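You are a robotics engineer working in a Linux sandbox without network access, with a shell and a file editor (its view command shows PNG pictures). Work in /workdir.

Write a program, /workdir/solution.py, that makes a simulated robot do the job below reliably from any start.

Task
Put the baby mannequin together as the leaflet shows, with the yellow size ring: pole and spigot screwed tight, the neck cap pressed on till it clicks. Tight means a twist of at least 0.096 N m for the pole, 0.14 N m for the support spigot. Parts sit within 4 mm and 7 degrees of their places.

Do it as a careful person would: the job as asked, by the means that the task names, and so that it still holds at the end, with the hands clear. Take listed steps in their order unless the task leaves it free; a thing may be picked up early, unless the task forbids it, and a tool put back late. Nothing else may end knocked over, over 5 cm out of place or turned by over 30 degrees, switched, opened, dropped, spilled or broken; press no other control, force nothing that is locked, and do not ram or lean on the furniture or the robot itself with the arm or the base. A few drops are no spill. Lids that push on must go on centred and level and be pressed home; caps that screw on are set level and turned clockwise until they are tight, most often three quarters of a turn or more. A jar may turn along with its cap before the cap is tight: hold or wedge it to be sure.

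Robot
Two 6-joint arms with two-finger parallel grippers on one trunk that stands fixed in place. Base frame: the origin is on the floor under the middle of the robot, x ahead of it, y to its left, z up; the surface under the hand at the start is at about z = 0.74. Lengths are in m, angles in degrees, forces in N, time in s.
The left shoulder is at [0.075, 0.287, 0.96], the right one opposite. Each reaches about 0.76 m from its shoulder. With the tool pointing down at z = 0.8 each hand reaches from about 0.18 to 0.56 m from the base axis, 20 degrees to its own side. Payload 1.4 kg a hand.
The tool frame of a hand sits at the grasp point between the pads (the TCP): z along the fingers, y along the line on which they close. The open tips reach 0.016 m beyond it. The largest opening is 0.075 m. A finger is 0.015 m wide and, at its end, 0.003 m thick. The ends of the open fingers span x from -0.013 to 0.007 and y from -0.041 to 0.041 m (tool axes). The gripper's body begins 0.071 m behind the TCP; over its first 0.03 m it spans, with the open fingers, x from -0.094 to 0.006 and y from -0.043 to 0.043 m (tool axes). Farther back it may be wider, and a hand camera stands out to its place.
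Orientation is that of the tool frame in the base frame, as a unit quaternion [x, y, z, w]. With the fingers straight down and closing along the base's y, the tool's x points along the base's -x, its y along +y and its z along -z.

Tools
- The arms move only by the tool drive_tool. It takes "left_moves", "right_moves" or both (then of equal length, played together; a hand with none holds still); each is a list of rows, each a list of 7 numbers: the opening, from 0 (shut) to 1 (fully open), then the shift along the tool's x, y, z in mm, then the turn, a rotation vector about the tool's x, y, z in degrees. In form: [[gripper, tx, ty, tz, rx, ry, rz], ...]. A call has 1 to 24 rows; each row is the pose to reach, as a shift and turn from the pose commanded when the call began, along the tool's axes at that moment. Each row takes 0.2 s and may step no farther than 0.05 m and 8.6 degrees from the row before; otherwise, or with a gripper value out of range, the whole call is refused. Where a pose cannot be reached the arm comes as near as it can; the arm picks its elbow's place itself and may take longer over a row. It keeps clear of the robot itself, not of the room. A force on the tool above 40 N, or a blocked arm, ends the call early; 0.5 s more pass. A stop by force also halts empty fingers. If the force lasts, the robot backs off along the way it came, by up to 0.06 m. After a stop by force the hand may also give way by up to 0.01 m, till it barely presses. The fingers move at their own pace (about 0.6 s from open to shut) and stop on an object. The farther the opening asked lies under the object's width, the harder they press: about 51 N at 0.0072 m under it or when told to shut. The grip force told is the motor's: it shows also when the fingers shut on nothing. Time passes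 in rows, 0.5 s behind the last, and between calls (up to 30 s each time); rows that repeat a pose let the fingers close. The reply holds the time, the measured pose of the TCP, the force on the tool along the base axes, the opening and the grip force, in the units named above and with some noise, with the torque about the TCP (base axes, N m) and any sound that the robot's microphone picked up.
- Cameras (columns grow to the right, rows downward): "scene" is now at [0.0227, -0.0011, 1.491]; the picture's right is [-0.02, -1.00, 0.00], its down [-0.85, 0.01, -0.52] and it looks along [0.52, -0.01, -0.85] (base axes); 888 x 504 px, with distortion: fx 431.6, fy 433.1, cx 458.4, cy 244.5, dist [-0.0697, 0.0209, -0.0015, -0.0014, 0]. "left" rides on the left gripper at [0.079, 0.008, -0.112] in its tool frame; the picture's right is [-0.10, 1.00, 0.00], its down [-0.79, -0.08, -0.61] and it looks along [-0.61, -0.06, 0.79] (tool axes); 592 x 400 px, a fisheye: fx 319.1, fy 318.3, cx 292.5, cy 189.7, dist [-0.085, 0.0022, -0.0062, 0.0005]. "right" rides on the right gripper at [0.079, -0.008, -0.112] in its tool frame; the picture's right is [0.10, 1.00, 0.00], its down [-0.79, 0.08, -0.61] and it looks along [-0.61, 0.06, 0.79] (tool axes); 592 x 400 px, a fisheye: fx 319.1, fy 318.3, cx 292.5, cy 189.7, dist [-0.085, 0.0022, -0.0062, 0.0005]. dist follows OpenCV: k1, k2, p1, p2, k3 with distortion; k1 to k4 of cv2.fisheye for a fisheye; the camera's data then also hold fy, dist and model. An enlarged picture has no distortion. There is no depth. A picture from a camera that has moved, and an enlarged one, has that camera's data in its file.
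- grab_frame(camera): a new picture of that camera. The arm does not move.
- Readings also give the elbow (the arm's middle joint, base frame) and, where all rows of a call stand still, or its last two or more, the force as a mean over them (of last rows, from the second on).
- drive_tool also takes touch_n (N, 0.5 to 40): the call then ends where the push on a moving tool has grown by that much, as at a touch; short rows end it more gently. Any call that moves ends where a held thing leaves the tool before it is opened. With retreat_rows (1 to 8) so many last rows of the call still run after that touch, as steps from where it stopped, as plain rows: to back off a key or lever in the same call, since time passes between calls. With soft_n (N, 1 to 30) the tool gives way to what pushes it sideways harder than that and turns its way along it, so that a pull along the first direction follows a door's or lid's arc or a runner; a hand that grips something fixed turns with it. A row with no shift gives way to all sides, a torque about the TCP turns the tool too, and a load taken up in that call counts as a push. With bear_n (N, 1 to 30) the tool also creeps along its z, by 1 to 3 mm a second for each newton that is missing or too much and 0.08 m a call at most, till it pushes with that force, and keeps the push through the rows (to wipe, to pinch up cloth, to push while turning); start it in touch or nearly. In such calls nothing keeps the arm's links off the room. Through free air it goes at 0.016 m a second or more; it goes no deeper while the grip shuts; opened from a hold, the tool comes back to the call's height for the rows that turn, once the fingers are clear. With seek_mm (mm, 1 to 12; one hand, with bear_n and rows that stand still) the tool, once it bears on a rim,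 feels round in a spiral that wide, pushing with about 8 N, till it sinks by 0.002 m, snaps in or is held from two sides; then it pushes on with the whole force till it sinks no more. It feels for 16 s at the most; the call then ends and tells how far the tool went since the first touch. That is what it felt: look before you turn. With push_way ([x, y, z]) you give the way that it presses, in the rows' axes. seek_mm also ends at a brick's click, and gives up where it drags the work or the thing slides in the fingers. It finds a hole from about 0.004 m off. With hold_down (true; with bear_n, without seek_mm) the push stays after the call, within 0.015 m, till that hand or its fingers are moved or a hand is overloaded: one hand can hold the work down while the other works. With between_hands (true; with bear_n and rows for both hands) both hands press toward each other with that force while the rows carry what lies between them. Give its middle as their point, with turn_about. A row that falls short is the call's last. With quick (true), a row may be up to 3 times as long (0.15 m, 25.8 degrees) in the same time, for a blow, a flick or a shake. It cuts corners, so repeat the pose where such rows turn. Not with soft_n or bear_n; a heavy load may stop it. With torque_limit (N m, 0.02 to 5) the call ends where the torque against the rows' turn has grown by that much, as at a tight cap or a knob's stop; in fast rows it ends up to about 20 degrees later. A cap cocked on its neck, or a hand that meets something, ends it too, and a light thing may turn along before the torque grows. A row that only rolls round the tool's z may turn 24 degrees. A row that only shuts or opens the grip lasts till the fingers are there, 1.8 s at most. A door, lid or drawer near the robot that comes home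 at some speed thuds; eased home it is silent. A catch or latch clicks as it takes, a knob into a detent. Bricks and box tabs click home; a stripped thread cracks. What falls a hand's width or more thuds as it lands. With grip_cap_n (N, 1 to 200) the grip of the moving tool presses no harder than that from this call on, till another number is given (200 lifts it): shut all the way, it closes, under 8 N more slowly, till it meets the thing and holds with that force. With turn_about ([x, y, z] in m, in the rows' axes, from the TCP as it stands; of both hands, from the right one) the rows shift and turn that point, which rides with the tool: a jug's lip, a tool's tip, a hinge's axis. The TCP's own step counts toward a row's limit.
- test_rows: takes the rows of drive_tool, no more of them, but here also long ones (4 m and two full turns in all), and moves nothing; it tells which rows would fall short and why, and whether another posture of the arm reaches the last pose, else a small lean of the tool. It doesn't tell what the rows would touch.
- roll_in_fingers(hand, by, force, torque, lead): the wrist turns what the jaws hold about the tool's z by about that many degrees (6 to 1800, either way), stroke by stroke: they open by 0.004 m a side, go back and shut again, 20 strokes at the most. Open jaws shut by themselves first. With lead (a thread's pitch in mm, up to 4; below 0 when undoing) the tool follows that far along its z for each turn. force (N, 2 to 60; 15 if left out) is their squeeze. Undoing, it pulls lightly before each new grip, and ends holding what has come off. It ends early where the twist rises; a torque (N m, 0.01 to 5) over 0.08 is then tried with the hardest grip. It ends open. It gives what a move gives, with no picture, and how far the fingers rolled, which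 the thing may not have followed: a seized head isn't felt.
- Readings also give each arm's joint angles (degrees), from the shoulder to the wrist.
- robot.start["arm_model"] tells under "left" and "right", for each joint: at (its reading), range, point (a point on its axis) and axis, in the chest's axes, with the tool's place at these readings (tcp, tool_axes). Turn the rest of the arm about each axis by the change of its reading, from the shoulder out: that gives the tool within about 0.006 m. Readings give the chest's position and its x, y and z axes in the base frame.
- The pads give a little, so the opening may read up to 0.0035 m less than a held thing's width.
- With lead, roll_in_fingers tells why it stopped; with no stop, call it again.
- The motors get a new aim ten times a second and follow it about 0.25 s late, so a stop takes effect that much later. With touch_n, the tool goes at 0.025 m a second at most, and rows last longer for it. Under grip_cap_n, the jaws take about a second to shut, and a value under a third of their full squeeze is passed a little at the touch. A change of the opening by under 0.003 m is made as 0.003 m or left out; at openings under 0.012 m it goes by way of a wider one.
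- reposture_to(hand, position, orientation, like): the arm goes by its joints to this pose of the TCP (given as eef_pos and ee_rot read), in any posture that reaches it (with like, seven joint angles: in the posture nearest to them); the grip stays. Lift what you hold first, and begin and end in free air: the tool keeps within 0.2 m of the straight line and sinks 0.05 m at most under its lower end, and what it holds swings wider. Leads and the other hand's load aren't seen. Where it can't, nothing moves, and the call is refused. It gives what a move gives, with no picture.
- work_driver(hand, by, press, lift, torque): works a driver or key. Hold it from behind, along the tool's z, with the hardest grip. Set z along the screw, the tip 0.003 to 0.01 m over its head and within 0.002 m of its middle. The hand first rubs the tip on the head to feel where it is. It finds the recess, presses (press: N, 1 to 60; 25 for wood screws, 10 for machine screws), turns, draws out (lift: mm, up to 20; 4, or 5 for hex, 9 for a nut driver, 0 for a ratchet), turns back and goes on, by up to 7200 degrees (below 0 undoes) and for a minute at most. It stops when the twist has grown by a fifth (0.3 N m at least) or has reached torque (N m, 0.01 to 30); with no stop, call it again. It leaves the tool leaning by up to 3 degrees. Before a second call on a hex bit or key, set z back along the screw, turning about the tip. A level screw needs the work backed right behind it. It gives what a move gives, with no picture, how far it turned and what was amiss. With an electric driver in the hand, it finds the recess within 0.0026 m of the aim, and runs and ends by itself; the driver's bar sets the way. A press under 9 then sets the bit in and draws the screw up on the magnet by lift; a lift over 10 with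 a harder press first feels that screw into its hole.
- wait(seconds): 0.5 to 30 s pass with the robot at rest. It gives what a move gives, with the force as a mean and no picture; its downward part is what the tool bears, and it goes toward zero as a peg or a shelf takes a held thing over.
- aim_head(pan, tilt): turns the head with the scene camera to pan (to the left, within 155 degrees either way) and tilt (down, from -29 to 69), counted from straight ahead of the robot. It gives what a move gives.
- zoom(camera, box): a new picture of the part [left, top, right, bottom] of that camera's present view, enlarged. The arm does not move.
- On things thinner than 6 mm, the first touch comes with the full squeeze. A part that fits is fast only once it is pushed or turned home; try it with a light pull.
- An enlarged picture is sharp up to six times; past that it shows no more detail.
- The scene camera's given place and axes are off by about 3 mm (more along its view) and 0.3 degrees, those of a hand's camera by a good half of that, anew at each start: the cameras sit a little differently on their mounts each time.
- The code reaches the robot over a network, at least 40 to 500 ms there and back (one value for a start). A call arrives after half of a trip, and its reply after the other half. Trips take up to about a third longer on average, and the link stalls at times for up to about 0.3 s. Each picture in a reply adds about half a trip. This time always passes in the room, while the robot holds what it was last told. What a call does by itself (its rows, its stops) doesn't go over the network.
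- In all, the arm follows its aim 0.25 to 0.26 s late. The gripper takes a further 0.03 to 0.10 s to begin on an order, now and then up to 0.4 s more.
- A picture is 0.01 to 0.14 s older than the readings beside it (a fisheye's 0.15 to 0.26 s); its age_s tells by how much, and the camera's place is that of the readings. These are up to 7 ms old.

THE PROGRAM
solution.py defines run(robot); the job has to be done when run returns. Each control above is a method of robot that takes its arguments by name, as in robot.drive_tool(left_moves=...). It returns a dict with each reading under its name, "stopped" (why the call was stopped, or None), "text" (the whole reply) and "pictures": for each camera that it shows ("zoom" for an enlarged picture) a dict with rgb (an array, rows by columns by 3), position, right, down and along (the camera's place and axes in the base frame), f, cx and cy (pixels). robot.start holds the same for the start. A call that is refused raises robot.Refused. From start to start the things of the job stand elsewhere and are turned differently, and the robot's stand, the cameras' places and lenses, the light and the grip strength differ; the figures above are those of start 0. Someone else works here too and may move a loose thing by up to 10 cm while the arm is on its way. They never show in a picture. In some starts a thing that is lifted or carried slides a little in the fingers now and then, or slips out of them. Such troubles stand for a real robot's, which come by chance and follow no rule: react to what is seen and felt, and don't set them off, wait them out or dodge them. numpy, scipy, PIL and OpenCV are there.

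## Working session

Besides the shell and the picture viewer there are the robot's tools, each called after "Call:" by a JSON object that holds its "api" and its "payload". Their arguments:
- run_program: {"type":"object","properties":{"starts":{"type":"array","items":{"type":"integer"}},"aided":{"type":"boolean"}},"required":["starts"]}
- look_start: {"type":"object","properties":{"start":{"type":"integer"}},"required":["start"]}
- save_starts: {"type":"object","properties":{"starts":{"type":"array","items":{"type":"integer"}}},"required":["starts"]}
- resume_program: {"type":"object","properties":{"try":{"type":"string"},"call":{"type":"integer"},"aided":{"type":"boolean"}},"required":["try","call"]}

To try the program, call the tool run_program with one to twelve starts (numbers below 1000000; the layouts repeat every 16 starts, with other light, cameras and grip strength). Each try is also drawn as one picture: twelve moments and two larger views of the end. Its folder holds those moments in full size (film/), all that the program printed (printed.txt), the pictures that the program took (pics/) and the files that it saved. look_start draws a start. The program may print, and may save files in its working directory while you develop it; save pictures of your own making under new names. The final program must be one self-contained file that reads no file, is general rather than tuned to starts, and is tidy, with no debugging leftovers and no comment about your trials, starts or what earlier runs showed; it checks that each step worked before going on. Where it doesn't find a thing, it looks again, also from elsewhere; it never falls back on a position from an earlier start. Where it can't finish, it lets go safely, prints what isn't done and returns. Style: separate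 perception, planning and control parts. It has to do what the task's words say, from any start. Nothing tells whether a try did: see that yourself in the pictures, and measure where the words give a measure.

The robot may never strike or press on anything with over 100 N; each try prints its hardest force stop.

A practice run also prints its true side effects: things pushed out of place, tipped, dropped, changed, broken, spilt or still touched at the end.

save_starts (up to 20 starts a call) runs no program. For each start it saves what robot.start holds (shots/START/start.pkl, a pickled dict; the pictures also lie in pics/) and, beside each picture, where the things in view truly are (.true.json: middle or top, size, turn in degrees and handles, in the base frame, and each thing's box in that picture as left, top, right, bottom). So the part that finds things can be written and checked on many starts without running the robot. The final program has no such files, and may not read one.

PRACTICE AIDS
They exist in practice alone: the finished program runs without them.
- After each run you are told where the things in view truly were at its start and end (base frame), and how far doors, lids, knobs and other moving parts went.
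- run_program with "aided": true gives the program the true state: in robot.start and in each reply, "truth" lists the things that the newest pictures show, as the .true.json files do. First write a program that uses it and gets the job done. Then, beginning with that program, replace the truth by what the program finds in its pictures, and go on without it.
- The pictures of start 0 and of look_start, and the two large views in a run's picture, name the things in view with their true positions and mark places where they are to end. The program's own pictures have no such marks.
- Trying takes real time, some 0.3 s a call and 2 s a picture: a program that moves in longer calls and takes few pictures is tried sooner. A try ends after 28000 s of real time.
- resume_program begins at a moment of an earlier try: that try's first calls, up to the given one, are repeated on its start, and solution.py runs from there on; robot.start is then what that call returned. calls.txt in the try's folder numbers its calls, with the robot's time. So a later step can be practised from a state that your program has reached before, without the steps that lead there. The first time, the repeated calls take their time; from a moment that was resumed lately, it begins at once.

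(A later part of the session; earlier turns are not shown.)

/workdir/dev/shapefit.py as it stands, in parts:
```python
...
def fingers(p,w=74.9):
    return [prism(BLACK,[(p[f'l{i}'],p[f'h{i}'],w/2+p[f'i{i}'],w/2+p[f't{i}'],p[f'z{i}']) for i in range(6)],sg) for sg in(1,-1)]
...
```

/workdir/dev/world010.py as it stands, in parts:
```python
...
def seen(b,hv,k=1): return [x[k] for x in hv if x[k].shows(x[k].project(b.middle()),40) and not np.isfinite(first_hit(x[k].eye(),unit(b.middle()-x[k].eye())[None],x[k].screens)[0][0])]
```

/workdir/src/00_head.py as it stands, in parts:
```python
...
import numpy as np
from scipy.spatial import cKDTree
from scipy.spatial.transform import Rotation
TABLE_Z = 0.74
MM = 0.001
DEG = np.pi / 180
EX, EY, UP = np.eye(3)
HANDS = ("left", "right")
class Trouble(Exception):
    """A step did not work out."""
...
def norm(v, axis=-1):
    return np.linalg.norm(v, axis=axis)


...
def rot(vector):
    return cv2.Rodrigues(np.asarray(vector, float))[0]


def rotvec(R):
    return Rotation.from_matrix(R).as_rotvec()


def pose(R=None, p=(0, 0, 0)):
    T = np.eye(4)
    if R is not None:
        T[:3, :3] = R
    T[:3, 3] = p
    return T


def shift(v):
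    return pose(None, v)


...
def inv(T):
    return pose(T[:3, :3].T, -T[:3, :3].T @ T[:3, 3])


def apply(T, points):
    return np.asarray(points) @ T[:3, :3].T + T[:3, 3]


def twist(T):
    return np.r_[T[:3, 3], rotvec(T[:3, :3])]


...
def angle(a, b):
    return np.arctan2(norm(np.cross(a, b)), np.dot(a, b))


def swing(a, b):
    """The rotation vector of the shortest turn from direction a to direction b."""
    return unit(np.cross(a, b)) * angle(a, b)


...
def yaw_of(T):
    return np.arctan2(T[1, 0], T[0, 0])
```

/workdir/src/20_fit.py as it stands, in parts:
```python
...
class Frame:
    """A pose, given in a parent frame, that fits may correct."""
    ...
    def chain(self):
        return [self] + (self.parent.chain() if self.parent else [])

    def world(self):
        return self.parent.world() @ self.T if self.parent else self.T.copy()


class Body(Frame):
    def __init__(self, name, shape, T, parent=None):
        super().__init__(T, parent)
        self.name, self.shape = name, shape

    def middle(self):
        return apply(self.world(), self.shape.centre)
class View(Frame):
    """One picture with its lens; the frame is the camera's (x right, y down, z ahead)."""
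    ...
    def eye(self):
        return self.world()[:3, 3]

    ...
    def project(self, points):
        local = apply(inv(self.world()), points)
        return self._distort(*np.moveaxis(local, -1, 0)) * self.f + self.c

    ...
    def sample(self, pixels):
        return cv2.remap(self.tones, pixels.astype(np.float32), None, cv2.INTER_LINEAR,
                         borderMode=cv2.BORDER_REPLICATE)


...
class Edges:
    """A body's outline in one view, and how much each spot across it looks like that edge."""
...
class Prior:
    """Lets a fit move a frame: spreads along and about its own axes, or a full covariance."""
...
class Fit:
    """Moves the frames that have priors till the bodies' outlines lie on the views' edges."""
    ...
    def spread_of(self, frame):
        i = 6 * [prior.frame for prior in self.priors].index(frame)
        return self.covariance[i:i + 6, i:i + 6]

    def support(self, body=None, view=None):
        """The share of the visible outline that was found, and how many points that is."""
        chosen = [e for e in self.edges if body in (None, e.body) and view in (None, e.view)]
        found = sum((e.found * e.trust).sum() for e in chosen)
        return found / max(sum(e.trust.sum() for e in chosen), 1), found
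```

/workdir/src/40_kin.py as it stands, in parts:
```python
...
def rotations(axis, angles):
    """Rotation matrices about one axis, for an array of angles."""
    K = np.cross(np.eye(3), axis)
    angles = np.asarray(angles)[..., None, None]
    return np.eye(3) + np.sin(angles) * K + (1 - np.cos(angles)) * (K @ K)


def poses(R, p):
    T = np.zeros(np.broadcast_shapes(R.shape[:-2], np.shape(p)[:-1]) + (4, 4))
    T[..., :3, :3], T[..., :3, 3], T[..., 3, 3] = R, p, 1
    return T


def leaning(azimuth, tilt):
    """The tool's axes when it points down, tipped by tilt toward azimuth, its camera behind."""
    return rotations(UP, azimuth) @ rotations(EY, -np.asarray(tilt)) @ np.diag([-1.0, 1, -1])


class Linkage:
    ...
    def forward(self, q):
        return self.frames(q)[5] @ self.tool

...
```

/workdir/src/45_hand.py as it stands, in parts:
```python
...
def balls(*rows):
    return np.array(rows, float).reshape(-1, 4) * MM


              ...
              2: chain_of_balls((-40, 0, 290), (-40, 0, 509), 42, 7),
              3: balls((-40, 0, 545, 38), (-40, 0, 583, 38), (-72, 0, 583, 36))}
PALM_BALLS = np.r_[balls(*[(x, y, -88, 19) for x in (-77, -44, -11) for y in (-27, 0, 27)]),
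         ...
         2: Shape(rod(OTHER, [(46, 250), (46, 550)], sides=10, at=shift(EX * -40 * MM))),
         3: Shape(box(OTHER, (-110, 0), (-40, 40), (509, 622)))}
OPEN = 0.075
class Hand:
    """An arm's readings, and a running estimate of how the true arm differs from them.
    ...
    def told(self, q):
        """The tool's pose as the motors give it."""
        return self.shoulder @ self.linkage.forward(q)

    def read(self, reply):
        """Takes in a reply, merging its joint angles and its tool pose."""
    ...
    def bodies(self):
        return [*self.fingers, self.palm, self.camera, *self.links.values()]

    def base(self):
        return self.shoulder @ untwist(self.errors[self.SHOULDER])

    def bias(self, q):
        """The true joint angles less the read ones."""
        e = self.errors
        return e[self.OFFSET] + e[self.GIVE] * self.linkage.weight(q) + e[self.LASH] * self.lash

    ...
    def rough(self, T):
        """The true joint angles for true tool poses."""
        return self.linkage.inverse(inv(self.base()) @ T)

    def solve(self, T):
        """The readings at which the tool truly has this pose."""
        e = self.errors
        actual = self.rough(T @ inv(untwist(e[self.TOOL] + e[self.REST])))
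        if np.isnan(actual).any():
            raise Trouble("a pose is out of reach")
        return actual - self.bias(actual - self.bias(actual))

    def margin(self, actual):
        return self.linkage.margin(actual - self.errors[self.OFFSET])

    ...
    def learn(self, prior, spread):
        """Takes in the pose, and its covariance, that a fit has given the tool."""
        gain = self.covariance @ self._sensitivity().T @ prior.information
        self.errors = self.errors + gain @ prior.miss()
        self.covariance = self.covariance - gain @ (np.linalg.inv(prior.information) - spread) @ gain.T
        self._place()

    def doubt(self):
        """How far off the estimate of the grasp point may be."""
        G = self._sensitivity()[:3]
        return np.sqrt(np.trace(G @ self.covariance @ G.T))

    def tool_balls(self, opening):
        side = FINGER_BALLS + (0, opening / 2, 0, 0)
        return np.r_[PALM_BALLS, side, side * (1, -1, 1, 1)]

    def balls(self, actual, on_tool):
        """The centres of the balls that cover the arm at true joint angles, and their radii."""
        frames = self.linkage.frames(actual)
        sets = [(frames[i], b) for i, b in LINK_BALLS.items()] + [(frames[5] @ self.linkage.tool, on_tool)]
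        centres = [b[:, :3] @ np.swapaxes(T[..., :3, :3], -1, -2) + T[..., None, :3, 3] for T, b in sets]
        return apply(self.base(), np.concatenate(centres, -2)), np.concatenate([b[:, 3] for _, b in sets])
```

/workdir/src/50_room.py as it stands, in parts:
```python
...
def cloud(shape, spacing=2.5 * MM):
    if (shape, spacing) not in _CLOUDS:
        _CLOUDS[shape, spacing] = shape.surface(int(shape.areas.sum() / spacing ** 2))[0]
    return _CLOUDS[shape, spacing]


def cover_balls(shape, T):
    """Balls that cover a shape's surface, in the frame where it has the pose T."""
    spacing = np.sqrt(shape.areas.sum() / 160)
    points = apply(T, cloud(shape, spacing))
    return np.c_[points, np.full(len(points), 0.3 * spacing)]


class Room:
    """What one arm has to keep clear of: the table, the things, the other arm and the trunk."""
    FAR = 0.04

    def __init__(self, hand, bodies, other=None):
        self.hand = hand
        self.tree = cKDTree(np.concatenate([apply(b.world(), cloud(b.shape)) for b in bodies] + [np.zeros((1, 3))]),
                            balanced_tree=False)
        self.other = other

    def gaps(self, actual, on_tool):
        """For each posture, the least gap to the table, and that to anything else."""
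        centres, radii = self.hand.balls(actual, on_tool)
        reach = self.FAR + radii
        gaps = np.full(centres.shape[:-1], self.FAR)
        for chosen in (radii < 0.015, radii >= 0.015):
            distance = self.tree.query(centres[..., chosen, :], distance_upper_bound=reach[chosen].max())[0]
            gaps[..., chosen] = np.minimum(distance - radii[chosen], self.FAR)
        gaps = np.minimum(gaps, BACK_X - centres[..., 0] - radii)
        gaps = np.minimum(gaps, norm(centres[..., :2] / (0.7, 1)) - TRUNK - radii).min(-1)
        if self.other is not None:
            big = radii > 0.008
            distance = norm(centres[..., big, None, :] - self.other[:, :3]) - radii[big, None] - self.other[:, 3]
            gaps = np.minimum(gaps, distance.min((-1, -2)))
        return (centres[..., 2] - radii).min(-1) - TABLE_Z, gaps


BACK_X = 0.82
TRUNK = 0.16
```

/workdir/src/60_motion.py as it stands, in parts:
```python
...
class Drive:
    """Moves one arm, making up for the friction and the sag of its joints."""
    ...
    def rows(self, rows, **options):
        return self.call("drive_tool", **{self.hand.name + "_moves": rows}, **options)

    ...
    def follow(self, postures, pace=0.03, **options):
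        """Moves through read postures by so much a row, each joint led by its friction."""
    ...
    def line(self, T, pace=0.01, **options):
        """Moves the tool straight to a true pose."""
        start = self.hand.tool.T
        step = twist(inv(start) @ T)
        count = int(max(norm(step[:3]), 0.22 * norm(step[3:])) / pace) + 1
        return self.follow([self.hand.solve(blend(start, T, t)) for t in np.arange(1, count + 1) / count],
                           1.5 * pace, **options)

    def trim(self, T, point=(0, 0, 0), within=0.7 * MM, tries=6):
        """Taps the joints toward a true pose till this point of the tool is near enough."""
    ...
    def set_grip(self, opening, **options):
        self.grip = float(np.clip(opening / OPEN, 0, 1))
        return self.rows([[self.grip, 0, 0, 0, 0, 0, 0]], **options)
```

View /tmp/a.png

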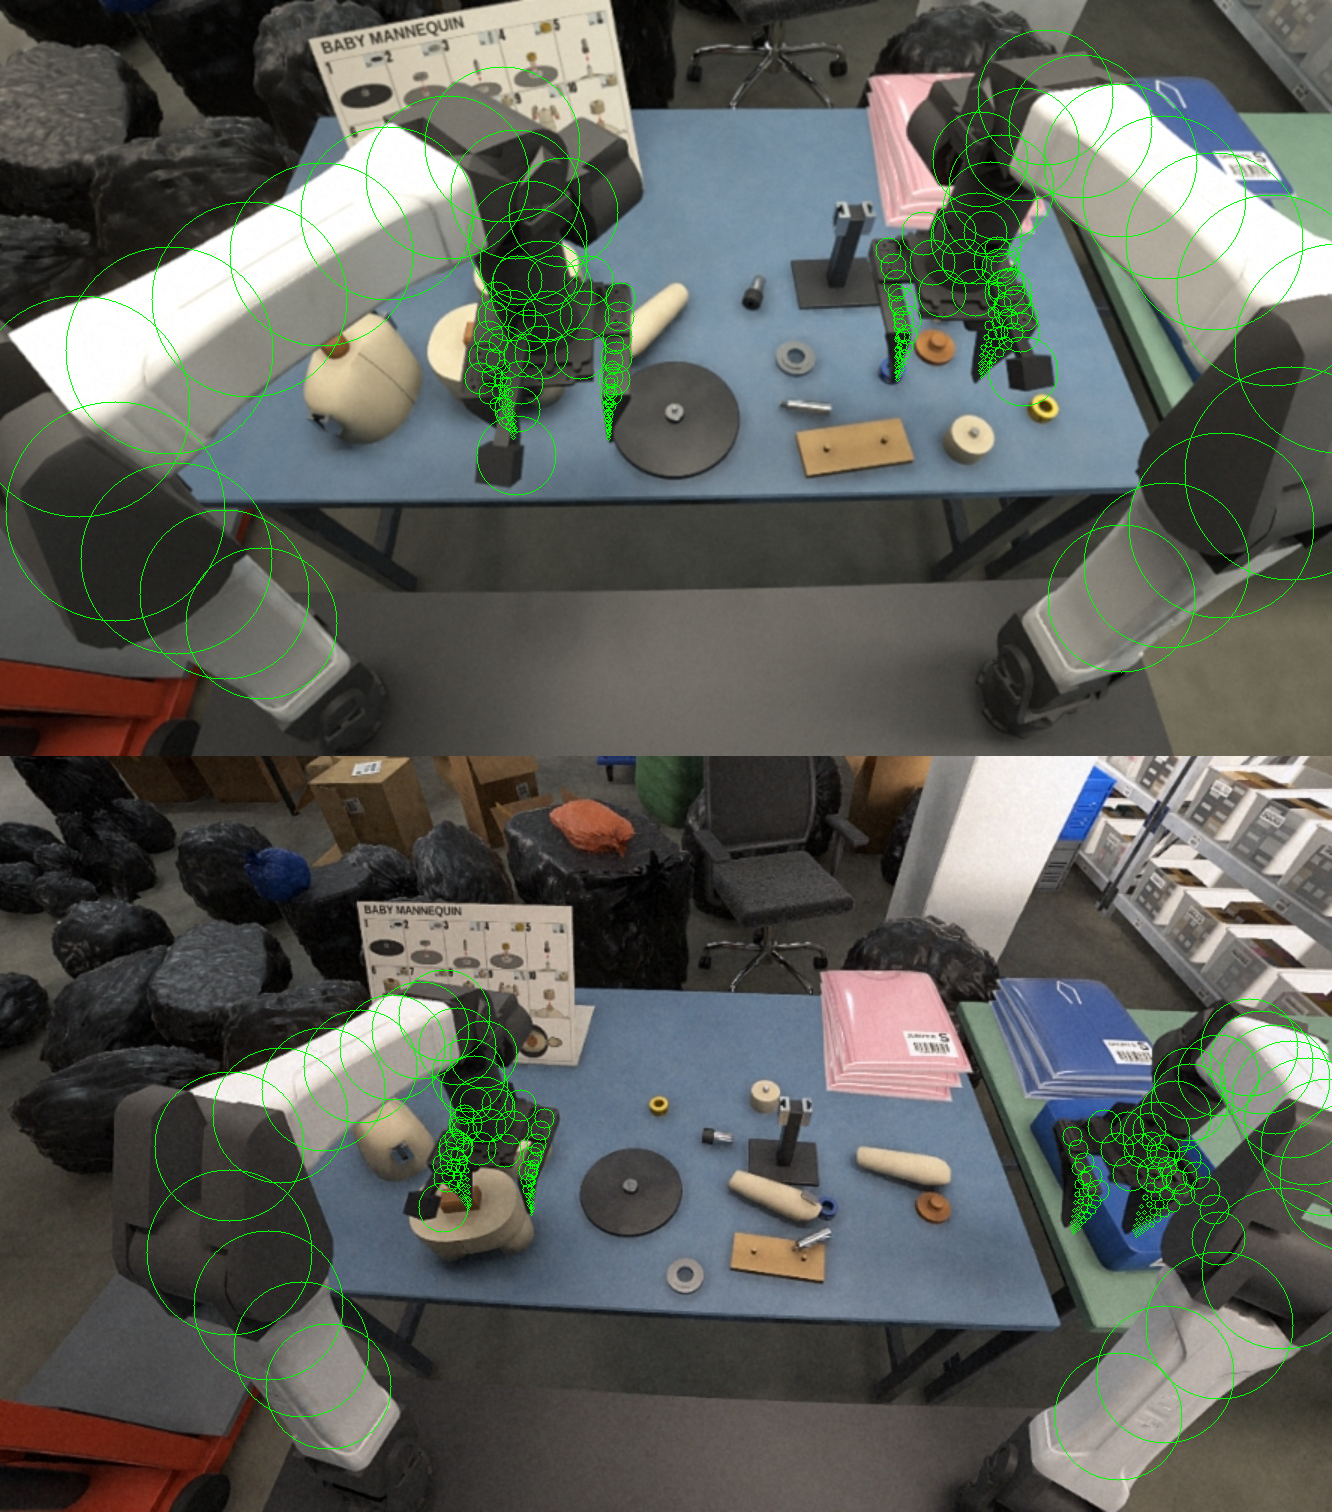

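```bash
cd /workdir; python - <<'E'
import re
s=open('src/45_hand.py').read()
s=s.replace("(-72, 0, 583, 36))}","(-70, 0, 583, 38), (-100, 0, 583, 38))}").replace("box(OTHER, (-110, 0), (-40, 40), (509, 622))","box(OTHER, (-130, 0), (-40, 40), (509, 622))")
open('src/45_hand.py','w').write(s)
s=open('src/50_room.py').read()
s=s[:s.index("class Room:")]+'''class Room:
    """What one arm has to keep clear of: the table, the things, the other arm and the stand."""
    FAR = 0.04
    BACK_X = 0.82
    STAND = np.array([0.16, 0.92])

    def __init__(self, hand, bodies, other=None):
        self.hand, self.other = hand, other
        points = [apply(b.world(), cloud(b.shape)) for b in bodies] + [np.zeros((1, 3))]
        self.tree = cKDTree(np.concatenate(points), balanced_tree=False)

    def gaps(self, actual, on_tool):
        """For each posture, the least gap to the table, and that to anything else."""
        centres, radii = self.hand.balls(actual, on_tool)
        x, y, z = np.moveaxis(centres, -1, 0)
        gaps = np.full(x.shape, self.FAR)
        for chosen in (radii < 0.015, radii >= 0.015):
            reach = self.FAR + radii[chosen].max()
            gaps[..., chosen] = self.tree.query(centres[..., chosen, :], distance_upper_bound=reach)[0]
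        gaps = np.minimum(gaps, np.minimum(self.BACK_X - x, np.maximum(x - self.STAND[0], z - self.STAND[1])))
        gaps = (np.minimum(gaps, np.hypot(x, y) - 0.12) - radii).min(-1)
        if self.other is not None:
            big = radii > 0.008
            distance = norm(centres[..., big, None, :] - self.other[:, :3]) - radii[big, None] - self.other[:, 3]
            gaps = np.minimum(gaps, distance.min((-1, -2)))
        return (z - radii).min(-1) - TABLE_Z, np.minimum(gaps, self.FAR)

    def gap(self, actual, on_tool):
        return np.minimum(*self.gaps(actual, on_tool))

    def route(self, start, goal, on_tool, upright=None, wanted=0.02):
        """True postures from start to goal that keep the wanted gap; upright is a tool axis."""
        hand, random = self.hand, np.random.default_rng(0)
        A, B = hand.base() @ hand.linkage.forward(np.array([start, goal]))
        ends = self.gap(np.array([start, goal]), on_tool) - 1.5 * MM

        def passable(a, b, wanted):
            way = np.linspace(a, b, int(self._length(a, b) / 0.012) + 2)
            need = np.minimum(wanted, np.minimum(ends[0] + 0.15 * self._length(way, start),
                                                 ends[1] + 0.15 * self._length(way, goal)))
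            if upright is not None:
                rise = (hand.linkage.forward(way)[:, 2, :3] @ upright)
                if rise.min() < min(rise[0], rise[-1], np.cos(12 * DEG)) - 0.01:
                    return False
            return all((self.gap(way[k::3], on_tool) >= need[k::3]).all() for k in range(min(3, len(way))))

        if passable(start, goal, wanted):
            return [goal]
        nodes = np.array([start, goal])
        for count, share in ((400, 1.0), (1200, 0.7), (2500, 0.45)):
            nodes = np.r_[nodes, self._stations(A, B, count, upright is None, random, on_tool, share * wanted)]
            lengths = self._length(nodes[:, None], nodes) + 0.04
            checked = set()
            for _ in range(250):
                before = dijkstra(lengths, indices=0, return_predecessors=True)[1]
                if before[1] < 0:
                    break
                path = [1]
                while path[-1]:
                    path.append(before[path[-1]])
                for a, b in zip(path, path[1:]):
                    if (a, b) not in checked and not passable(nodes[a], nodes[b], share * wanted):
                        lengths[a, b] = lengths[b, a] = np.inf
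                        break
                    checked.add((a, b))
                else:
                    return list(nodes[path[-2::-1]])
        raise Trouble("found no free way for the arm")

    @staticmethod
    def _length(a, b):
        return norm((a - b) * (0.5, 0.5, 0.45, 0.25, 0.2, 0.15))

    def _stations(self, A, B, count, may_tip, random, on_tool, wanted):
        """Free postures scattered about the way between two poses."""
        t = random.uniform(-0.3, 1.3, count).clip(0, 1)
        near = random.choice([0.25, 0.6, 1.0], count)[:, None]
        R = A[:3, :3] @ Rotation.from_rotvec(t[:, None] * rotvec(A[:3, :3].T @ B[:3, :3])).as_matrix()
        turns = random.normal(0, 0.4, (count, 3)) * near * (may_tip, may_tip, 1)
        p = A[:3, 3] + t[:, None] * (B - A)[:3, 3]
        p += near * random.uniform((-0.2, -0.15, -0.08), (0.08, 0.15, 0.3), (count, 3))
        actual = self.hand.rough(poses(Rotation.from_rotvec(turns).as_matrix() @ R, p))
        actual = actual[self.hand.margin(actual) > 3 * DEG][:count // 4]
        return actual[self.gap(actual, on_tool) > wanted] if len(actual) else actual
'''
open('src/50_room.py','w').write(s)
s=open('src/00_head.py').read()
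s=s.replace("from scipy.spatial import cKDTree","from scipy.sparse.csgraph import dijkstra\nfrom scipy.spatial import cKDTree")
open('src/00_head.py','w').write(s)
s=open('src/20_fit.py').read()
s=s.replace("""        self.name, self.shape = name, shape
""","""        self.name, self.shape = name, shape
        self.spread = np.diag(np.repeat([2 * MM, 2 * DEG], 3) ** 2)
""")
s=s.replace("""    def world(self):
        return self.parent.world() @ self.T if self.parent else self.T.copy()
""","""    def world(self):
        return self.parent.world() @ self.T if self.parent else self.T.copy()

    def join(self, parent):
        \"\"\"Stays where it is, but moves with this parent from now on.\"\"\"
        self.T, self.parent = inv(parent.world()) @ self.world() if parent else self.world(), parent
""")
open('src/20_fit.py','w').write(s)
E
cat > src/47_cell.py <<'E'

# ======================================================================================
# Perception: keeping track of the hands and the things
# ======================================================================================

class Cell:
    """The robot, its cameras, and what is known about the things before it."""

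    def __init__(self, robot):
        self.robot = robot
        self.hands = [Hand(name, robot.start) for name in HANDS]
        self.things = []
        self.head = None
        self.lenses = {name: View(picture) for name, picture in robot.start["pictures"].items()}

    def call(self, control, **arguments):
        reply = getattr(self.robot, control)(**arguments)
        for hand in self.hands:
            hand.read(reply)
        return reply

    def named(self, name):
        return [body for body in self.things if body.name == name]

    def other(self, hand):
        return self.hands[1 - self.hands.index(hand)]

    def view(self, hand=None, point=None, span=None):
        """A picture by a hand's camera or the head's; enlarged if a point and its span are given."""
        camera = hand.name if hand else "scene"
        lens = self.lenses[camera]
        lens.T, lens.parent = (hand.mount, hand.tool) if hand else (np.eye(4), self.head)
        if point is None:
            picture = self.call("grab_frame", camera=camera)["pictures"][camera]
        else:
            half = np.clip(span / 2 * lens.f[0] / norm(point - lens.eye()), 42, 150)
            half = half * (np.ones(2) if hand else lens.size / lens.size[1])
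            middle = np.clip(lens.project(point), half, lens.size - half)
            frame = np.r_[middle - half, middle + half].astype(int).tolist()
            picture = self.call("zoom", camera=camera, box=frame)["pictures"]["zoom"]
        view = View(picture, lens.T, lens.parent)
        view.screens = [body for h in self.hands for body in h.bodies()
                        if not (h is hand and (body is h.camera or body.name == "link"))]
        return view

    def observe(self, views, loose=(), hands=(), reach=5 * MM, marks=None, count=150):
        """Fits the loose things and the hands to the views; the marks stay where they are."""
        marks = [b for b in (self.things if marks is None else marks) if b not in loose]
        by_hand = [hand.prior() for hand in hands]
        priors = by_hand + [Prior(body, body.spread) for body in loose]
        fit = Fit(views, list(loose) + marks, priors, self.things, reach, count)
        for hand, prior in zip(hands, by_hand):
            hand.learn(prior, fit.spread_of(hand.tool))
        for body in loose:
            body.spread = fit.spread_of(body) + np.diag(np.repeat([0.3 * MM, 0.3 * DEG], 3) ** 2)
        return fit

    def locate(self, hand):
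        """Finds where a hand truly is from its camera's view of the things."""
        view = self.view(hand)
        marks = [b for b in self.things if b is not hand.load]
        reach = float(np.clip(2.5 * hand.doubt(), 4 * MM, 40 * MM))
        prior = hand.prior()
        fit = Fit([view], marks, [prior], self.things, reach, 60)
        fit = Fit([view], marks, [prior], self.things, 3 * MM, 100)
        share, amount = fit.support()
        if share < 0.55 or amount < 60:
            hand.tool.T = prior.T
            return False
        hand.learn(prior, fit.spread_of(hand.tool))
        return True

    def find_mount(self, hand):
        """Finds how the camera sits on the hand from its view of the fingers."""
        view = self.view(hand)
        view.screens = [hand.palm]
        fit = Fit([view], hand.fingers, [Prior(view, np.repeat([1.7 * MM, 0.17 * DEG], 3))], (), 6 * MM, 200)
        if fit.support()[0] > 0.55:
            hand.mount = view.T
        return fit.support()[0] > 0.55
E
cat > src/52_grasps.py <<'E'

# ======================================================================================
# Planning: grasps
# ======================================================================================

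class Grasps:
    """Tool poses in a thing's frame, with the width held, the opening before, and a cost."""

    def __init__(self, rows):
        self.T, self.width, self.opening, self.cost = (np.array(column) for column in zip(*rows))


def grasp(azimuth, tilt, point, depth, width, cost, at=np.eye(4)):
    """The fingers lean so, and the spot at a depth along their pads lies on the point (mm)."""
    T = at @ pose(leaning(azimuth * DEG, tilt * DEG), np.array(point) * MM) @ shift((MM, 0, -depth * MM))
    return T, width * MM, min(width * MM + 0.022, OPEN), cost


def round_grasps(width, height, depth, tilts, best=0, cost=0.0):
    return [grasp(azimuth, tilt, (0, 0, height), depth, width, cost + ((tilt - best) / 50) ** 2)
            for azimuth in range(0, 360, 15) for tilt in tilts]


def tenon_grasps(z):
    return [grasp(azimuth, tilt, (0, 0, z + 11), 8, 50 if azimuth % 180 else 28, (tilt / 60) ** 2)
            for azimuth in (0, 90, 180, 270) for tilt in range(-20, 61, 5)]


GRASPS = {
    "foot": Grasps(round_grasps(23.6, 16, 12, range(-30, 46, 15))),
    "cover": Grasps(round_grasps(54, 6, 12, (0,)) + round_grasps(54, 8, 12, (-30, -15, 15, 30, 38, 45))),
    "yellow": Grasps(round_grasps(34, 11, 9, (-30, -15, 0, 15, 30, 38, 45))),
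    "pole": Grasps(round_grasps(18, 36, 9, (-45, 45, 50, 60), 45) + round_grasps(18, 38, 4, (0,))),
    "spigot": Grasps(round_grasps(20, 36, 9, (-45, 45, 50, 60), 45) + round_grasps(20, 38, 4, (0,))),
    "hip": Grasps(tenon_grasps(110.3)),
    "waist": Grasps(tenon_grasps(70.3)),
    "chest": Grasps(round_grasps(29.8, 126, 8, range(-20, 66, 5))),
    "neck": Grasps(round_grasps(54, 21, 6, range(-20, 66, 5))),
    "cap": Grasps(round_grasps(24, 20, 9, range(-20, 66, 5))),
}
E
cat > dev/harness.py <<'E'

# ---------------------------------------------------------------- dev harness
import pickle, os, time, sys
from PIL import Image
np.set_printoptions(precision=2, suppress=True, linewidth=170)
NAMES={'mannequin foot':'foot','cover ring':'cover','yellow size ring':'yellow','hip piece':'hip','waist piece':'waist','chest piece':'chest','neck piece':'neck','mannequin arm':'arm','pole':'pole','support spigot':'spigot','neck cap':'cap','peg board':'board','arm holder':'holder','blue size ring':'blue'}
class Spy:
    def __init__(s,robot): s.r=robot;s.start=robot.start;s.Refused=robot.Refused;s.n=0;s.log=[];s.truth=robot.start.get('truth');s.last=robot.start;s.seen={}
    def __getattr__(s,k):
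        def f(**a):
            r=getattr(s.r,k)(**a);s.n+=1;s.last=r
            if r.get('truth'):
                s.truth=r['truth']
                for t in r['truth']: s.seen[NAMES.get(t['name'])]=t
            s.log.append((s.n,k,a,{x:y for x,y in r.items() if x!='pictures'}));return r
        return f
_vi=View.__init__
def _keep(self,picture,*a): _vi(self,picture,*a);self.rgb=picture['rgb'];self.picture=picture
View.__init__=_keep
def draw(view,fit=None,bodies=(),scale=1):
    img=cv2.resize(view.rgb,None,fx=scale,fy=scale,interpolation=cv2.INTER_CUBIC)
    es=[e for e in fit.edges if e.view is view] if fit else [Edges(view,b,list(bodies),.002,300) for b in bodies]
    for e in es:
        if not e.count: continue
        P=view.project(apply(e.body.world(),e.local));fo=e.found if fit else np.ones(len(P))
        for p,f in zip(P,fo): cv2.circle(img,tuple(int(x) for x in ((p+.5)*scale-.5)*16),14,(0,255,0) if f>.4 else (255,0,0),-1,cv2.LINE_AA,4)
    return img
def sheet(name,imgs,cols=None):
    cols=cols or len(imgs);rows=[imgs[i:i+cols] for i in range(0,len(imgs),cols)]
    im=Image.new('RGB',(max(sum(i.shape[1] for i in r) for r in rows),sum(max(i.shape[0] for i in r) for r in rows)));y=0
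    for r in rows:
        x=0
        for i in r: im.paste(Image.fromarray(i),(x,y));x+=i.shape[1]
        y+=max(i.shape[0] for i in r)
    im.save(name+'.jpg',quality=88)
def from_truth(cell,truth):
    "bodies from the practice aid, refined on zooms"
    things=[];views=[]
    for t in truth:
        n=NAMES.get(t['name'])
        if not n: continue
        sh=SHAPES[n];R=rot(UP*t['yaw']*DEG);b=Body(n,sh,pose(R,np.array(t['centre'])-R@sh.centre));b.truth=t
        if t['tilt']==0: b.T[2,3]=TABLE_Z
        things.append(b)
    cell.things=things;up=[b for b in things if b.truth['tilt']==0]
    for b in things: b.view=cell.view(None,np.array(b.truth['centre']),2.4*b.shape.radius)
    for reach in (.008,.002):
        Fit([b.view for b in up],up,[Prior(cell.head,[.004,.004,.008,.006,.006,.006])]+[Prior(b,[.0005,.0005,1e-5,1e-4,1e-4,.01]) for b in up],(),reach,80)
    for b in up: b.spread=np.diag(np.array([.0005,.0005,.0002,.003,.003,.01])**2)
    for b in things:
        if b in up: continue
        c=np.array(b.truth['centre']);best=[];v=b.view;arm=b.name=='arm'
        for yaw in np.arange(0,360,15)*DEG:
          for roll in (np.arange(0,360,30)*DEG if arm else [0]):
           for pitch in ([90] if arm and b.truth['tilt']>55 else [90,60,30,10] if arm else [b.truth['tilt']]):
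            R=rot(UP*yaw)@rot(EY*pitch*DEG)@rot(UP*roll)@(rot(EY*13*DEG) if arm else np.eye(3))
            if abs(np.degrees(angle(R[:,2],UP))-b.truth['tilt'])>14: continue
            b.T=pose(R,c-R@b.shape.centre)
            if arm: sc=np.mean(v.sample(v.project(apply(b.T,cloud(b.shape,.01)))[None])[0][:,0])
            else: sc=np.mean(Edges(v,b,up,.0015,60).score[:,0])
            best.append((sc,b.T))
        best.sort(key=lambda x:-x[0]);res=[]
        for _,T in best[:16 if arm else 5]:
            mid=Frame(T@shift(b.shape.centre));b.parent=mid;b.T=shift(-b.shape.centre)
            f=Fit([v],[b],[Prior(mid,[.001]*3+[.3]*3)],up,reach=.012 if arm else .005,count=60)
            res.append((f.support()[0]-abs(np.degrees(angle(b.world()[:3,2],UP))-b.truth['tilt'])/50,b.world()));b.parent=None
        res.sort(key=lambda x:-x[0]);b.T=res[0][1]
def vs_truth(spy,b):
    ts=[t for t in spy.truth or [] if NAMES.get(t['name'])==b.name]
    if not ts: return f'{b.name}: no truth'
    t=min(ts,key=lambda t:norm(t['centre']-b.middle()))
    return f"{b.name} true {t['centre']} tilt {t['tilt']} yaw {t['yaw']} | est-true {(b.middle()-t['centre'])/MM} tilt {np.degrees(angle(b.world()[:3,2],UP)):.1f} yaw {np.degrees(yaw_of(b.world())):.0f}"
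def save_state(job,name):
    c=job.cell;fr={id(h.tool):h.name for h in c.hands};fr.update({id(b):i for i,b in enumerate(c.things)})
    d=dict(n=c.robot.n,head=c.head.T,things=[(b.name,b.T,b.spread,fr.get(id(b.parent))) for b in c.things],
      hands=[({k:getattr(h,k) for k in('errors','covariance','lash','mount','q','width')},fr.get(id(h.load)),{k:v for k,v in vars(job.drives[h]).items() if k not in('cell','hand')}) for h in c.hands],extra=getattr(job,'memory',None))
    pickle.dump(d,open(name+'.pkl','wb'));print(f'[saved {name} at call {c.robot.n}]')
def load_state(robot,path,make):
    d=pickle.load(open(path,'rb'));st=pickle.load(open(os.path.dirname(path)+'/start.pkl','rb'))
    spy=Spy(robot);now=spy.start;spy.start=st;spy.n=d['n'];pickle.dump(st,open('start.pkl','wb'));job=make(spy);c=job.cell
    c.head=Frame(d['head']);c.things=[Body(n,SHAPES[n],T) for n,T,_,_ in d['things']]
    fr={h.name:h.tool for h in c.hands};fr.update(dict(enumerate(c.things)))
    for b,(_,_,sp,par) in zip(c.things,d['things']): b.spread=sp;b.parent=fr.get(par)
    for h,(v,load,dr) in zip(c.hands,d['hands']):
        vars(h).update(v);h.load=fr.get(load);vars(job.drives[h]).update(dr);h.read(now)
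    if d['extra'] is not None: job.memory=d['extra']
    return job
def begin(robot,make):
    pickle.dump(robot.start,open('start.pkl','wb'));return make(Spy(robot))
def finish(job): pickle.dump(job.cell.robot.log,open('log.pkl','wb'))
def says(r): return ' | '.join(l for l in r['text'].split('\n') if not any(l.startswith(k) for k in('left_','right_','chest','head','time','truth')))[:600]
E
cat > dev/build.sh <<'E'
#!/bin/bash
# dev/build.sh [experiment.py]: solution.py = src + (harness + experiment)
cd /workdir
if [ -n "$1" ]; then cat src/*.py dev/harness.py "$1" > solution.py; else cat src/*.py > solution.py; fi
python -c "import ast;ast.parse(open('solution.py').read())"
E
chmod +x dev/build.sh
```

```text
(no output)
```

```bash
cd /workdir; cat > src/55_plans.py <<'E'

# ======================================================================================
# Planning: which hand takes a thing, and how
# ======================================================================================

def spins(T, step=15):
    """A round thing's pose, turned about its own axis in steps."""
    return T @ poses(rotations(UP, np.arange(0, 360, step) * DEG), np.zeros(3))


class Planner:
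    BACK = 0.045

    def __init__(self, cell):
        self.cell = cell

    def room(self, hand, without=(), extra=(), alone=False):
        """The obstacles for a hand; alone leaves out the other arm."""
        other = self.cell.other(hand)
        bodies = [b for b in self.cell.things if hand.tool not in b.chain() and b not in without]
        centres, radii = other.balls(other.q + other.bias(other.q), other.tool_balls(other.width))
        return Room(hand, bodies + list(extra), None if alone else np.c_[centres, radii])

    def stations(self, tools, rise):
        """The poses that a hand passes at a grasp: there, backed off, and raised."""
        marks = [tools @ shift(UP * -back) for back in (0, self.BACK / 3, self.BACK)]
        return np.stack(marks + [shift(UP * rise) @ tools], -3)

    def strain(self, hand, tools, rise):
        """A cost for how near the arm comes to its limits there; infinite beyond them."""
        margin = hand.margin(hand.rough(self.stations(tools, rise))).min(-1)
        return np.where(margin > 2 * DEG, np.exp(-margin / (6 * DEG)) * 3, np.inf)

    def crowding(self, room, tool, opening, rise):
        """A cost for how near the hand comes to things there; infinite if it touches."""
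        actual = room.hand.rough(self.stations(tool, rise)[:3])
        table, rest = room.gaps(actual, room.hand.tool_balls(opening))
        if table.min() < 0.5 * MM or rest.min() < 1.5 * MM:
            return np.inf
        return 3 * np.exp(-rest.min() / (3 * MM))

    def transfer(self, body, goals, rise, allowed=None, hands=None, liking=None):
        """The cheapest (cost, hand, grasp, goal) that brings a thing to one of the goal poses."""
        grasps, best = GRASPS[body.name], (np.inf, None, None, None)
        for hand in hands or self.cell.hands:
            picks, places = body.world() @ grasps.T, goals[None] @ grasps.T[:, None]
            costs = grasps.cost + self.strain(hand, picks, 0.04)
            if allowed is not None:
                costs = np.where(allowed, costs, np.inf)
            usable = np.flatnonzero(np.isfinite(costs))
            totals = costs[usable, None] + self.strain(hand, places[usable], rise)
            if liking:
                totals = totals + liking(hand, places[usable])
            here = self.room(hand, alone=True)
            there, at_pick = self.room(hand, [body], alone=True), {}
            for flat in np.argsort(totals, axis=None)[:600]:
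                k, j = np.unravel_index(flat, totals.shape)
                i, total = usable[k], totals[k, j]
                if total >= best[0]:
                    break
                if i not in at_pick:
                    at_pick[i] = self.crowding(here, picks[i], grasps.opening[i], 0.04)
                total += at_pick[i]
                if total < best[0]:
                    total += self.crowding(there, places[i, j], grasps.opening[i], rise)
                    best = min(best, (total, hand, i, goals[j]), key=lambda b: b[0])
        return best
E
cat > src/70_skills.py <<'E'

# ======================================================================================
# Control: skills
# ======================================================================================

class Skills:
    PARKED = np.array([-62, 4, 96, 78, 90, 0]) * DEG

    def __init__(self, robot):
        self.cell = Cell(robot)
        self.planner = Planner(self.cell)
        self.drives = {hand: Drive(self.cell, hand) for hand in self.cell.hands}

    def travel_to(self, hand, actual, pace=0.03):
        on_tool, upright = hand.tool_balls(hand.width), None
        if hand.load:
            on_tool = np.r_[on_tool, cover_balls(hand.load.shape, hand.load.T)]
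            upright = hand.load.T[:3, 2] if hand.load.shape.radius > 0.085 else None
        way = self.planner.room(hand).route(hand.q + hand.bias(hand.q), actual, on_tool, upright)
        reply = self.drives[hand].follow([q - hand.bias(q - hand.bias(q)) for q in way], pace)
        if reply["stopped"]:
            raise Trouble(f"the {hand.name} arm was stopped on its way: {reply['stopped']}")

    def travel(self, hand, T):
        self.travel_to(hand, hand.solve(T) + hand.bias(hand.solve(T)), 0.02 if hand.load else 0.03)

    def park(self, hand):
        if np.abs(hand.q - self.PARKED).max() > 8 * DEG:
            self.travel_to(hand, self.PARKED + hand.bias(self.PARKED))

    def calibrate(self, hand):
        """Looks at the things from several postures, to learn how the arm truly stands."""
        mounted = False
        for x, y, z, azimuth, tilt in ((0.33, 0.22, 1.0, -15, 0), (0.40, 0.12, 1.02, -60, 25),
                                       (0.42, 0.2, 1.02, 20, 10), (0.36, 0.3, 1.0, -75, -5)):
            self.travel(hand, pose(leaning(azimuth * DEG * hand.side, tilt * DEG), (x, y * hand.side, z)))
            mounted = mounted or self.cell.find_mount(hand)
            print("locate", hand.name, mounted, self.cell.locate(hand), hand.doubt() / MM)
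        self.park(hand)

    def pick(self, hand, body, i, squeeze=200):
        cell, drive, grasps = self.cell, self.drives[hand], GRASPS[body.name]
        self.park(cell.other(hand))
        drive.grip = grasps.opening[i] / OPEN
        self.travel(hand, body.world() @ grasps.T[i] @ shift(UP * -Planner.BACK))
        for back in (0.018, 0):
            views = [cell.view(hand), cell.view(None, body.middle(), 3 * body.shape.radius)]
            fit = cell.observe(views, [body], [hand])
            print("pick look", fit.support(body), fit.support())
            drive.line(body.world() @ grasps.T[i] @ shift(UP * -back))
        T = body.world() @ grasps.T[i]
        print("before trim", twist(inv(T) @ hand.tool.T) * 1e3)
        drive.trim(T, within=1.2 * MM)
        print("after trim", twist(inv(T) @ hand.tool.T) * 1e3)
        drive.set_grip(0, grip_cap_n=squeeze)
        print("width", hand.width / MM, grasps.width[i] / MM, hand.squeeze)
        body.join(hand.tool)
        body.T = shift(-EY * apply(body.T, grasps.T[i][:3, 3])[1]) @ body.T
        body.spread = np.diag(np.repeat([1.5 * MM, 2 * DEG], 3) ** 2)
        hand.load = body
        drive.line(shift(UP * 0.04) @ hand.tool.T)

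    def release(self, hand, opening, parent=None):
        body, drive = hand.load, self.drives[hand]
        body.join(parent)
        hand.load = None
        drive.set_grip(opening)
        drive.sag[:] = 0
        drive.line(hand.tool.T @ shift(UP * -Planner.BACK))
E
mkdir -p exp; cat > exp/e1.py <<'E'
def look_both(job,hand,target,tag=None,reach=4*MM,point=None,span=.09):
    c=job.cell;b=hand.load;point=apply(b.world(),(0,0,0)) if point is None else point
    views=[c.view(hand),c.view(hand,point,span),c.view(None,point,span)]
    before=b.T.copy()
    fit=c.observe(views,[b,target],[hand],reach)
    print('  look',b.name,'support',[np.round(fit.support(b,v),2).tolist() for v in views],[np.round(fit.support(target,v),2).tolist() for v in views],'moved in hand',twist(inv(before)@b.T)*1e3)
    if tag: sheet(tag,[draw(v,fit) for v in views])
    return fit
def aim_at(job,hand,goal,lift,within=.7*MM):
    "bring the held body to goal raised by lift"
    b=hand.load;d=job.drives[hand];T=shift(UP*lift)@goal@inv(b.T)
    if norm(T[:3,3]-hand.tool.T[:3,3])>.003: d.line(T)
    e0=twist(inv(goal)@b.world())*1e3;n=job.cell.robot.n
    ok=d.trim(T,b.T[:3,3],within);print('  aim',lift,'line',e0,'trim',twist(inv(goal)@b.world())*1e3,ok,job.cell.robot.n-n)
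def round_goal(b,seat):
    "seat pose with the yaw that the held body has"
    return pose(rot(swing(b.world()[:3,2],seat[:3,2]))@b.world()[:3,:3],seat[:3,3])
def startup(robot):
    job=begin(robot,Skills);c=job.cell
    for h in c.hands: job.drives[h].follow([job.PARKED])
    c.call('aim_head',pan=8,tilt=56);r=c.call('grab_frame',camera='scene');c.head=Frame(View.told(r['pictures']['scene']))
    from_truth(c,r['truth'])
    for b in c.things: print(vs_truth(c.robot,b))
    for h in c.hands: job.calibrate(h)
    save_state(job,'calibrated');return job
E
cat exp/e1.py > /tmp/e.py; cat >> /tmp/e.py <<'E'
def run(robot):
    job=startup(robot);c=job.cell
    try:
        foot=c.named('foot')[0];b=c.named('cover')[0]
        seat=foot.world()@shift(UP*9*MM)
        t=time.time();cost,hand,i,goal=job.planner.transfer(b,spins(seat),0.04);print('plan',cost,hand.name,i,time.time()-t)
        job.pick(hand,b,i);print(vs_truth(c.robot,b))
        job.travel(hand,shift(UP*.04)@goal@inv(b.T))
        for lift in(.028,.015,.015):
            look_both(job,hand,foot,f'cover{int(lift*1e3)}');print(vs_truth(c.robot,b))
            aim_at(job,hand,round_goal(b,foot.world()@shift(UP*9*MM)),lift)
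        save_state(job,'cover_hover')
        d=job.drives[hand]
        print(says(c.call('test_rows',**{hand.name+'_moves':[[0,0,0,10,0,0,0],[0,900,0,10,0,0,0]]})))
        r=d.rows([[0,0,0,0,0,0,0]]*3,bear_n=6,seek_mm=4,push_way=(hand.tool.T[:3,:3].T@-UP).tolist());print(r['text'][:1500])
        look_both(job,hand,foot,'cover_down');print(vs_truth(c.robot,b))
        d.aim=hand.q.copy()
        job.release(hand,.075,foot);job.park(hand);c.view();print(vs_truth(c.robot,b))
        save_state(job,'cover_done')
    finally: finish(job)
E
dev/build.sh /tmp/e.py
```

```text
(no output)
```

Call:
{"api": "run_program", "payload": {"starts": [0], "aided": true}}

```text
start 0: the program crashed; ended at 9 s after 4 calls; force stops 0; side effects: none; picture: runs/011_start0/film.png
truly, at the start (base frame, m): mannequin foot middle [0.409, 0.007, 0.756], turned 81.0 degrees; cover ring middle [0.497, -0.16, 0.746], turned -68.0 degrees; yellow size ring middle [0.408, -0.484, 0.749], turned 152.0 degrees; hip piece middle [0.462, 0.229, 0.807], turned -91.0 degrees; waist piece middle [0.61, 0.21, 0.787], turned 86.0 degrees; chest piece middle [0.45, 0.413, 0.809], turned 167.0 degrees; neck piece middle [0.362, -0.368, 0.761], turned 148.0 degrees; mannequin arm middle [0.601, -0.433, 0.763], turned 52.0 degrees; mannequin arm middle [0.546, 0.045, 0.762], turned -38.0 degrees; pole middle [0.419, -0.164, 0.749], turned -9.0 degrees; support spigot middle [0.61, -0.113, 0.752], turned 59.0 degrees; neck cap middle [0.511, -0.36, 0.753], turned -85.0 degrees; peg board middle [0.36, -0.222, 0.752], turned -83.0 degrees; blue size ring middle [0.472, -0.29, 0.749], turned -90.0 degrees; arm holder middle [0.63, -0.234, 0.817], turned -88.0 degrees
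truly, at the end (base frame, m): mannequin foot middle [0.409, 0.007, 0.756], turned 81.0 degrees; cover ring middle [0.497, -0.16, 0.746], turned -68.0 degrees; yellow size ring middle [0.408, -0.484, 0.749], turned 152.0 degrees; hip piece middle [0.462, 0.229, 0.807], turned -91.0 degrees; waist piece middle [0.61, 0.21, 0.787], turned 86.0 degrees; chest piece middle [0.45, 0.413, 0.809], turned 167.0 degrees; neck piece middle [0.362, -0.368, 0.761], turned 148.0 degrees; mannequin arm middle [0.601, -0.433, 0.763], turned 52.0 degrees; mannequin arm middle [0.546, 0.045, 0.762], turned -38.0 degrees; pole middle [0.419, -0.164, 0.749], turned -9.0 degrees; support spigot middle [0.61, -0.113, 0.752], turned 59.0 degrees; neck cap middle [0.511, -0.36, 0.753], turned -85.0 degrees; peg board middle [0.36, -0.222, 0.752], turned -83.0 degrees; blue size ring middle [0.472, -0.29, 0.749], turned -90.0 degrees
Traceback (most recent call last):
  File "solution.py", line 1361, in run
    job=startup(robot);c=job.cell
  File "solution.py", line 1355, in startup
    c.call('aim_head',pan=8,tilt=56);r=c.call('grab_frame',camera='scene');c.head=Frame(View.told(r['pictures']['scene']))
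                                       ~~~~~~^^^^^^^^^^^^^^^^^^^^^^^^^^^^^
  File "solution.py", line 816, in call
    hand.read(reply)
    ~~~~~~~~~^^^^^^^
  File "solution.py", line 707, in read
    q = np.radians(np.delete(reply[self.name + "_joint angles"], 2))
                             ~~~~~^^^^^^^^^^^^^^^^^^^^^^^^^^^^^
KeyError: 'left_joint angles'
```

```bash
cd /workdir; python - <<'E'
s=open('src/47_cell.py').read()
s=s.replace("""            picture = self.call("grab_frame", camera=camera)["pictures"][camera]""","""            picture = self.robot.grab_frame(camera=camera)["pictures"][camera]""")
s=s.replace("""self.call("zoom", camera=camera, box=frame)""","""self.robot.zoom(camera=camera, box=frame)""")
open('src/47_cell.py','w').write(s)
E
sed -i "s/r=c.call('grab_frame',camera='scene')/r=c.robot.grab_frame(camera='scene')/; s/says(c.call('test_rows',\*\*/says(c.robot.test_rows(**/" exp/e1.py /tmp/e.py; dev/build.sh /tmp/e.py; wc -l src/*
```

```text
   99 src/00_head.py
  112 src/10_shapes.py
   80 src/15_parts.py
  255 src/20_fit.py
   91 src/40_kin.py
  160 src/45_hand.py
   80 src/47_cell.py
  105 src/50_room.py
   40 src/52_grasps.py
   67 src/55_plans.py
   85 src/60_motion.py
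   69 src/70_skills.py
 1243 total
```

Call:
{"api": "run_program", "payload": {"starts": [0], "aided": true}}

```text
start 0: the program ran to its end; ended at 146 s after 90 calls; force stops 0; side effects: none; picture: runs/012_start0/film.png
truly, at the start (base frame, m): mannequin foot middle [0.409, 0.007, 0.756], turned 81.0 degrees; cover ring middle [0.497, -0.16, 0.746], turned -68.0 degrees; yellow size ring middle [0.408, -0.484, 0.749], turned 152.0 degrees; hip piece middle [0.462, 0.229, 0.807], turned -91.0 degrees; waist piece middle [0.61, 0.21, 0.787], turned 86.0 degrees; chest piece middle [0.45, 0.413, 0.809], turned 167.0 degrees; neck piece middle [0.362, -0.368, 0.761], turned 148.0 degrees; mannequin arm middle [0.601, -0.433, 0.763], turned 52.0 degrees; mannequin arm middle [0.546, 0.045, 0.762], turned -38.0 degrees; pole middle [0.419, -0.164, 0.749], turned -9.0 degrees; support spigot middle [0.61, -0.113, 0.752], turned 59.0 degrees; neck cap middle [0.511, -0.36, 0.753], turned -85.0 degrees; peg board middle [0.36, -0.222, 0.752], turned -83.0 degrees; blue size ring middle [0.472, -0.29, 0.749], turned -90.0 degrees; arm holder middle [0.63, -0.234, 0.817], turned -88.0 degrees
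truly, at the end (base frame, m): mannequin foot middle [0.408, 0.007, 0.756], turned 81.0 degrees; cover ring middle [0.408, 0.006, 0.756], turned 168.0 degrees; yellow size ring middle [0.408, -0.484, 0.749], turned 152.0 degrees; hip piece middle [0.462, 0.229, 0.807], turned -91.0 degrees; waist piece middle [0.61, 0.21, 0.787], turned 86.0 degrees; chest piece middle [0.45, 0.413, 0.809], turned 167.0 degrees; neck piece middle [0.362, -0.368, 0.761], turned 148.0 degrees; mannequin arm middle [0.601, -0.433, 0.763], turned 52.0 degrees; mannequin arm middle [0.546, 0.045, 0.762], turned -38.0 degrees; pole middle [0.419, -0.164, 0.749], turned -9.0 degrees; support spigot middle [0.61, -0.113, 0.752], turned 59.0 degrees; neck cap middle [0.511, -0.36, 0.753], turned -85.0 degrees; peg board middle [0.36, -0.222, 0.752], turned -83.0 degrees; blue size ring middle [0.472, -0.29, 0.749], turned -90.0 degrees
 hand [ 1.05 -0.01  1.15  0.84  7.62  7.55]
cover true [0.407, 0.01, 0.801] tilt 1 yaw 164.0 | est-true [ 0.25 -0.76  0.86] tilt 1.1 yaw 156
  aim 0.028 line [ 2.15  0.53 26.67  2.2  -1.83  0.94] trim [ 3.51 -2.09 28.2  -0.94  1.11  8.3 ] False 6
  look cover support [[0.59, 81.1], [0.69, 100.03], [0.0, 0.0]] [[0.85, 59.28], [0.65, 4.91], [0.57, 10.26]] moved in hand [0.01 0.02 0.07 0.23 1.16 1.76]
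cover true [0.408, 0.01, 0.782] tilt 0 yaw 165.0 | est-true [-0.65 -0.48  0.85] tilt 0.2 yaw 156
  aim 0.015 line [ 0.57 -1.43 17.62 -5.22 -1.43 -1.66] trim [-0.18  0.89 11.13  4.99 -0.13  1.16] False 6
  look cover support [[0.56, 77.54], [0.65, 93.82], [0.0, 0.0]] [[0.86, 55.58], [0.58, 4.36], [0.75, 10.45]] moved in hand [-0.    0.01  0.    1.45  0.6   0.45]
cover true [0.408, 0.007, 0.765] tilt 1 yaw 165.0 | est-true [-0.25 -0.17  0.56] tilt 0.6 yaw 156
  aim 0.015 line [ 0.07  0.77 10.82  7.19 -0.44  0.03] trim [-0.63 -1.08 17.92 -5.21  2.03  0.64] False 6
[saved cover_hover at call 80]
right hand would fall short: row 2 (row 2: joint 6 at its end (1 is at the shoulder); short by 0.651 m and 0.0 degrees; no clear posture reaches the last pose from here)
time: 130.8
left_eef_pos: [0.1804, 0.5259, 0.9982]
left_ee_rot: [-0.513, 0.858, 0.012, 0.02]
left_force: [-0.6, -0.2, -0.2]
left_mean force: [0.13, 0.5, 0.03]
left_torque: [-0.03, 0.06, -0.03]
left_width: 0.0749
left_finger_force: 0.1
left_joint angles: [-62.0, 3.6, 0.0, 96.3, 77.4, 90.0, -0.2]
left_elbow: [0.0768, 0.3319, 1.2231]
right_eef_pos: [0.405, 0.03, 0.7848]
right_ee_rot: [0.936, -0.314, 0.158, -0.015]
right_force: [0.9, 4.1, 7.3]
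right_mean force: [-1.73, -0.16, 6.82]
right_torque: [-0.08, 0.2, -0.02]
right_width: 0.0493
right_finger_force: 50.7
right_joint angles: [54.6, 50.3, 0.0, 83.2, 39.5, 106.8, -89.4]
right_elbow: [0.189, -0.1181, 1.129]
right joints allow a turn about the tool's z of: [210.0, -20.0]
the right tool went since the first touch: [0.0021, -0.0009, 0.0009]
chest position: [-0.0002, -0.0001, 0.9601]
chest axes: [[1.0, 0.0, 0.0001], [0.0, 1.0, 0.0], [-0.0001, 0.0, 1.0]]
head pan, tilt: [8.0, 56.0]
  look cover support [[0.61, 83.58], [0.67, 97.0], [0.0, 0.0]] [[0.86, 62.48], [0.65, 4.56], [0.74, 7.37]] moved in hand [  0.21  -0.02   0.04  -0.99 -10.22  -3.02]
cover true [0.415, 0.013, 0.769] tilt 4 yaw 166.0 | est-true [-0.31 -0.64  0.99] tilt 4.3 yaw 157
cover true [0.408, 0.006, 0.756] tilt 0 yaw 168.0 | est-true [ 6.69  6.36 13.99] tilt 4.3 yaw 157
[saved cover_done at call 90]
```

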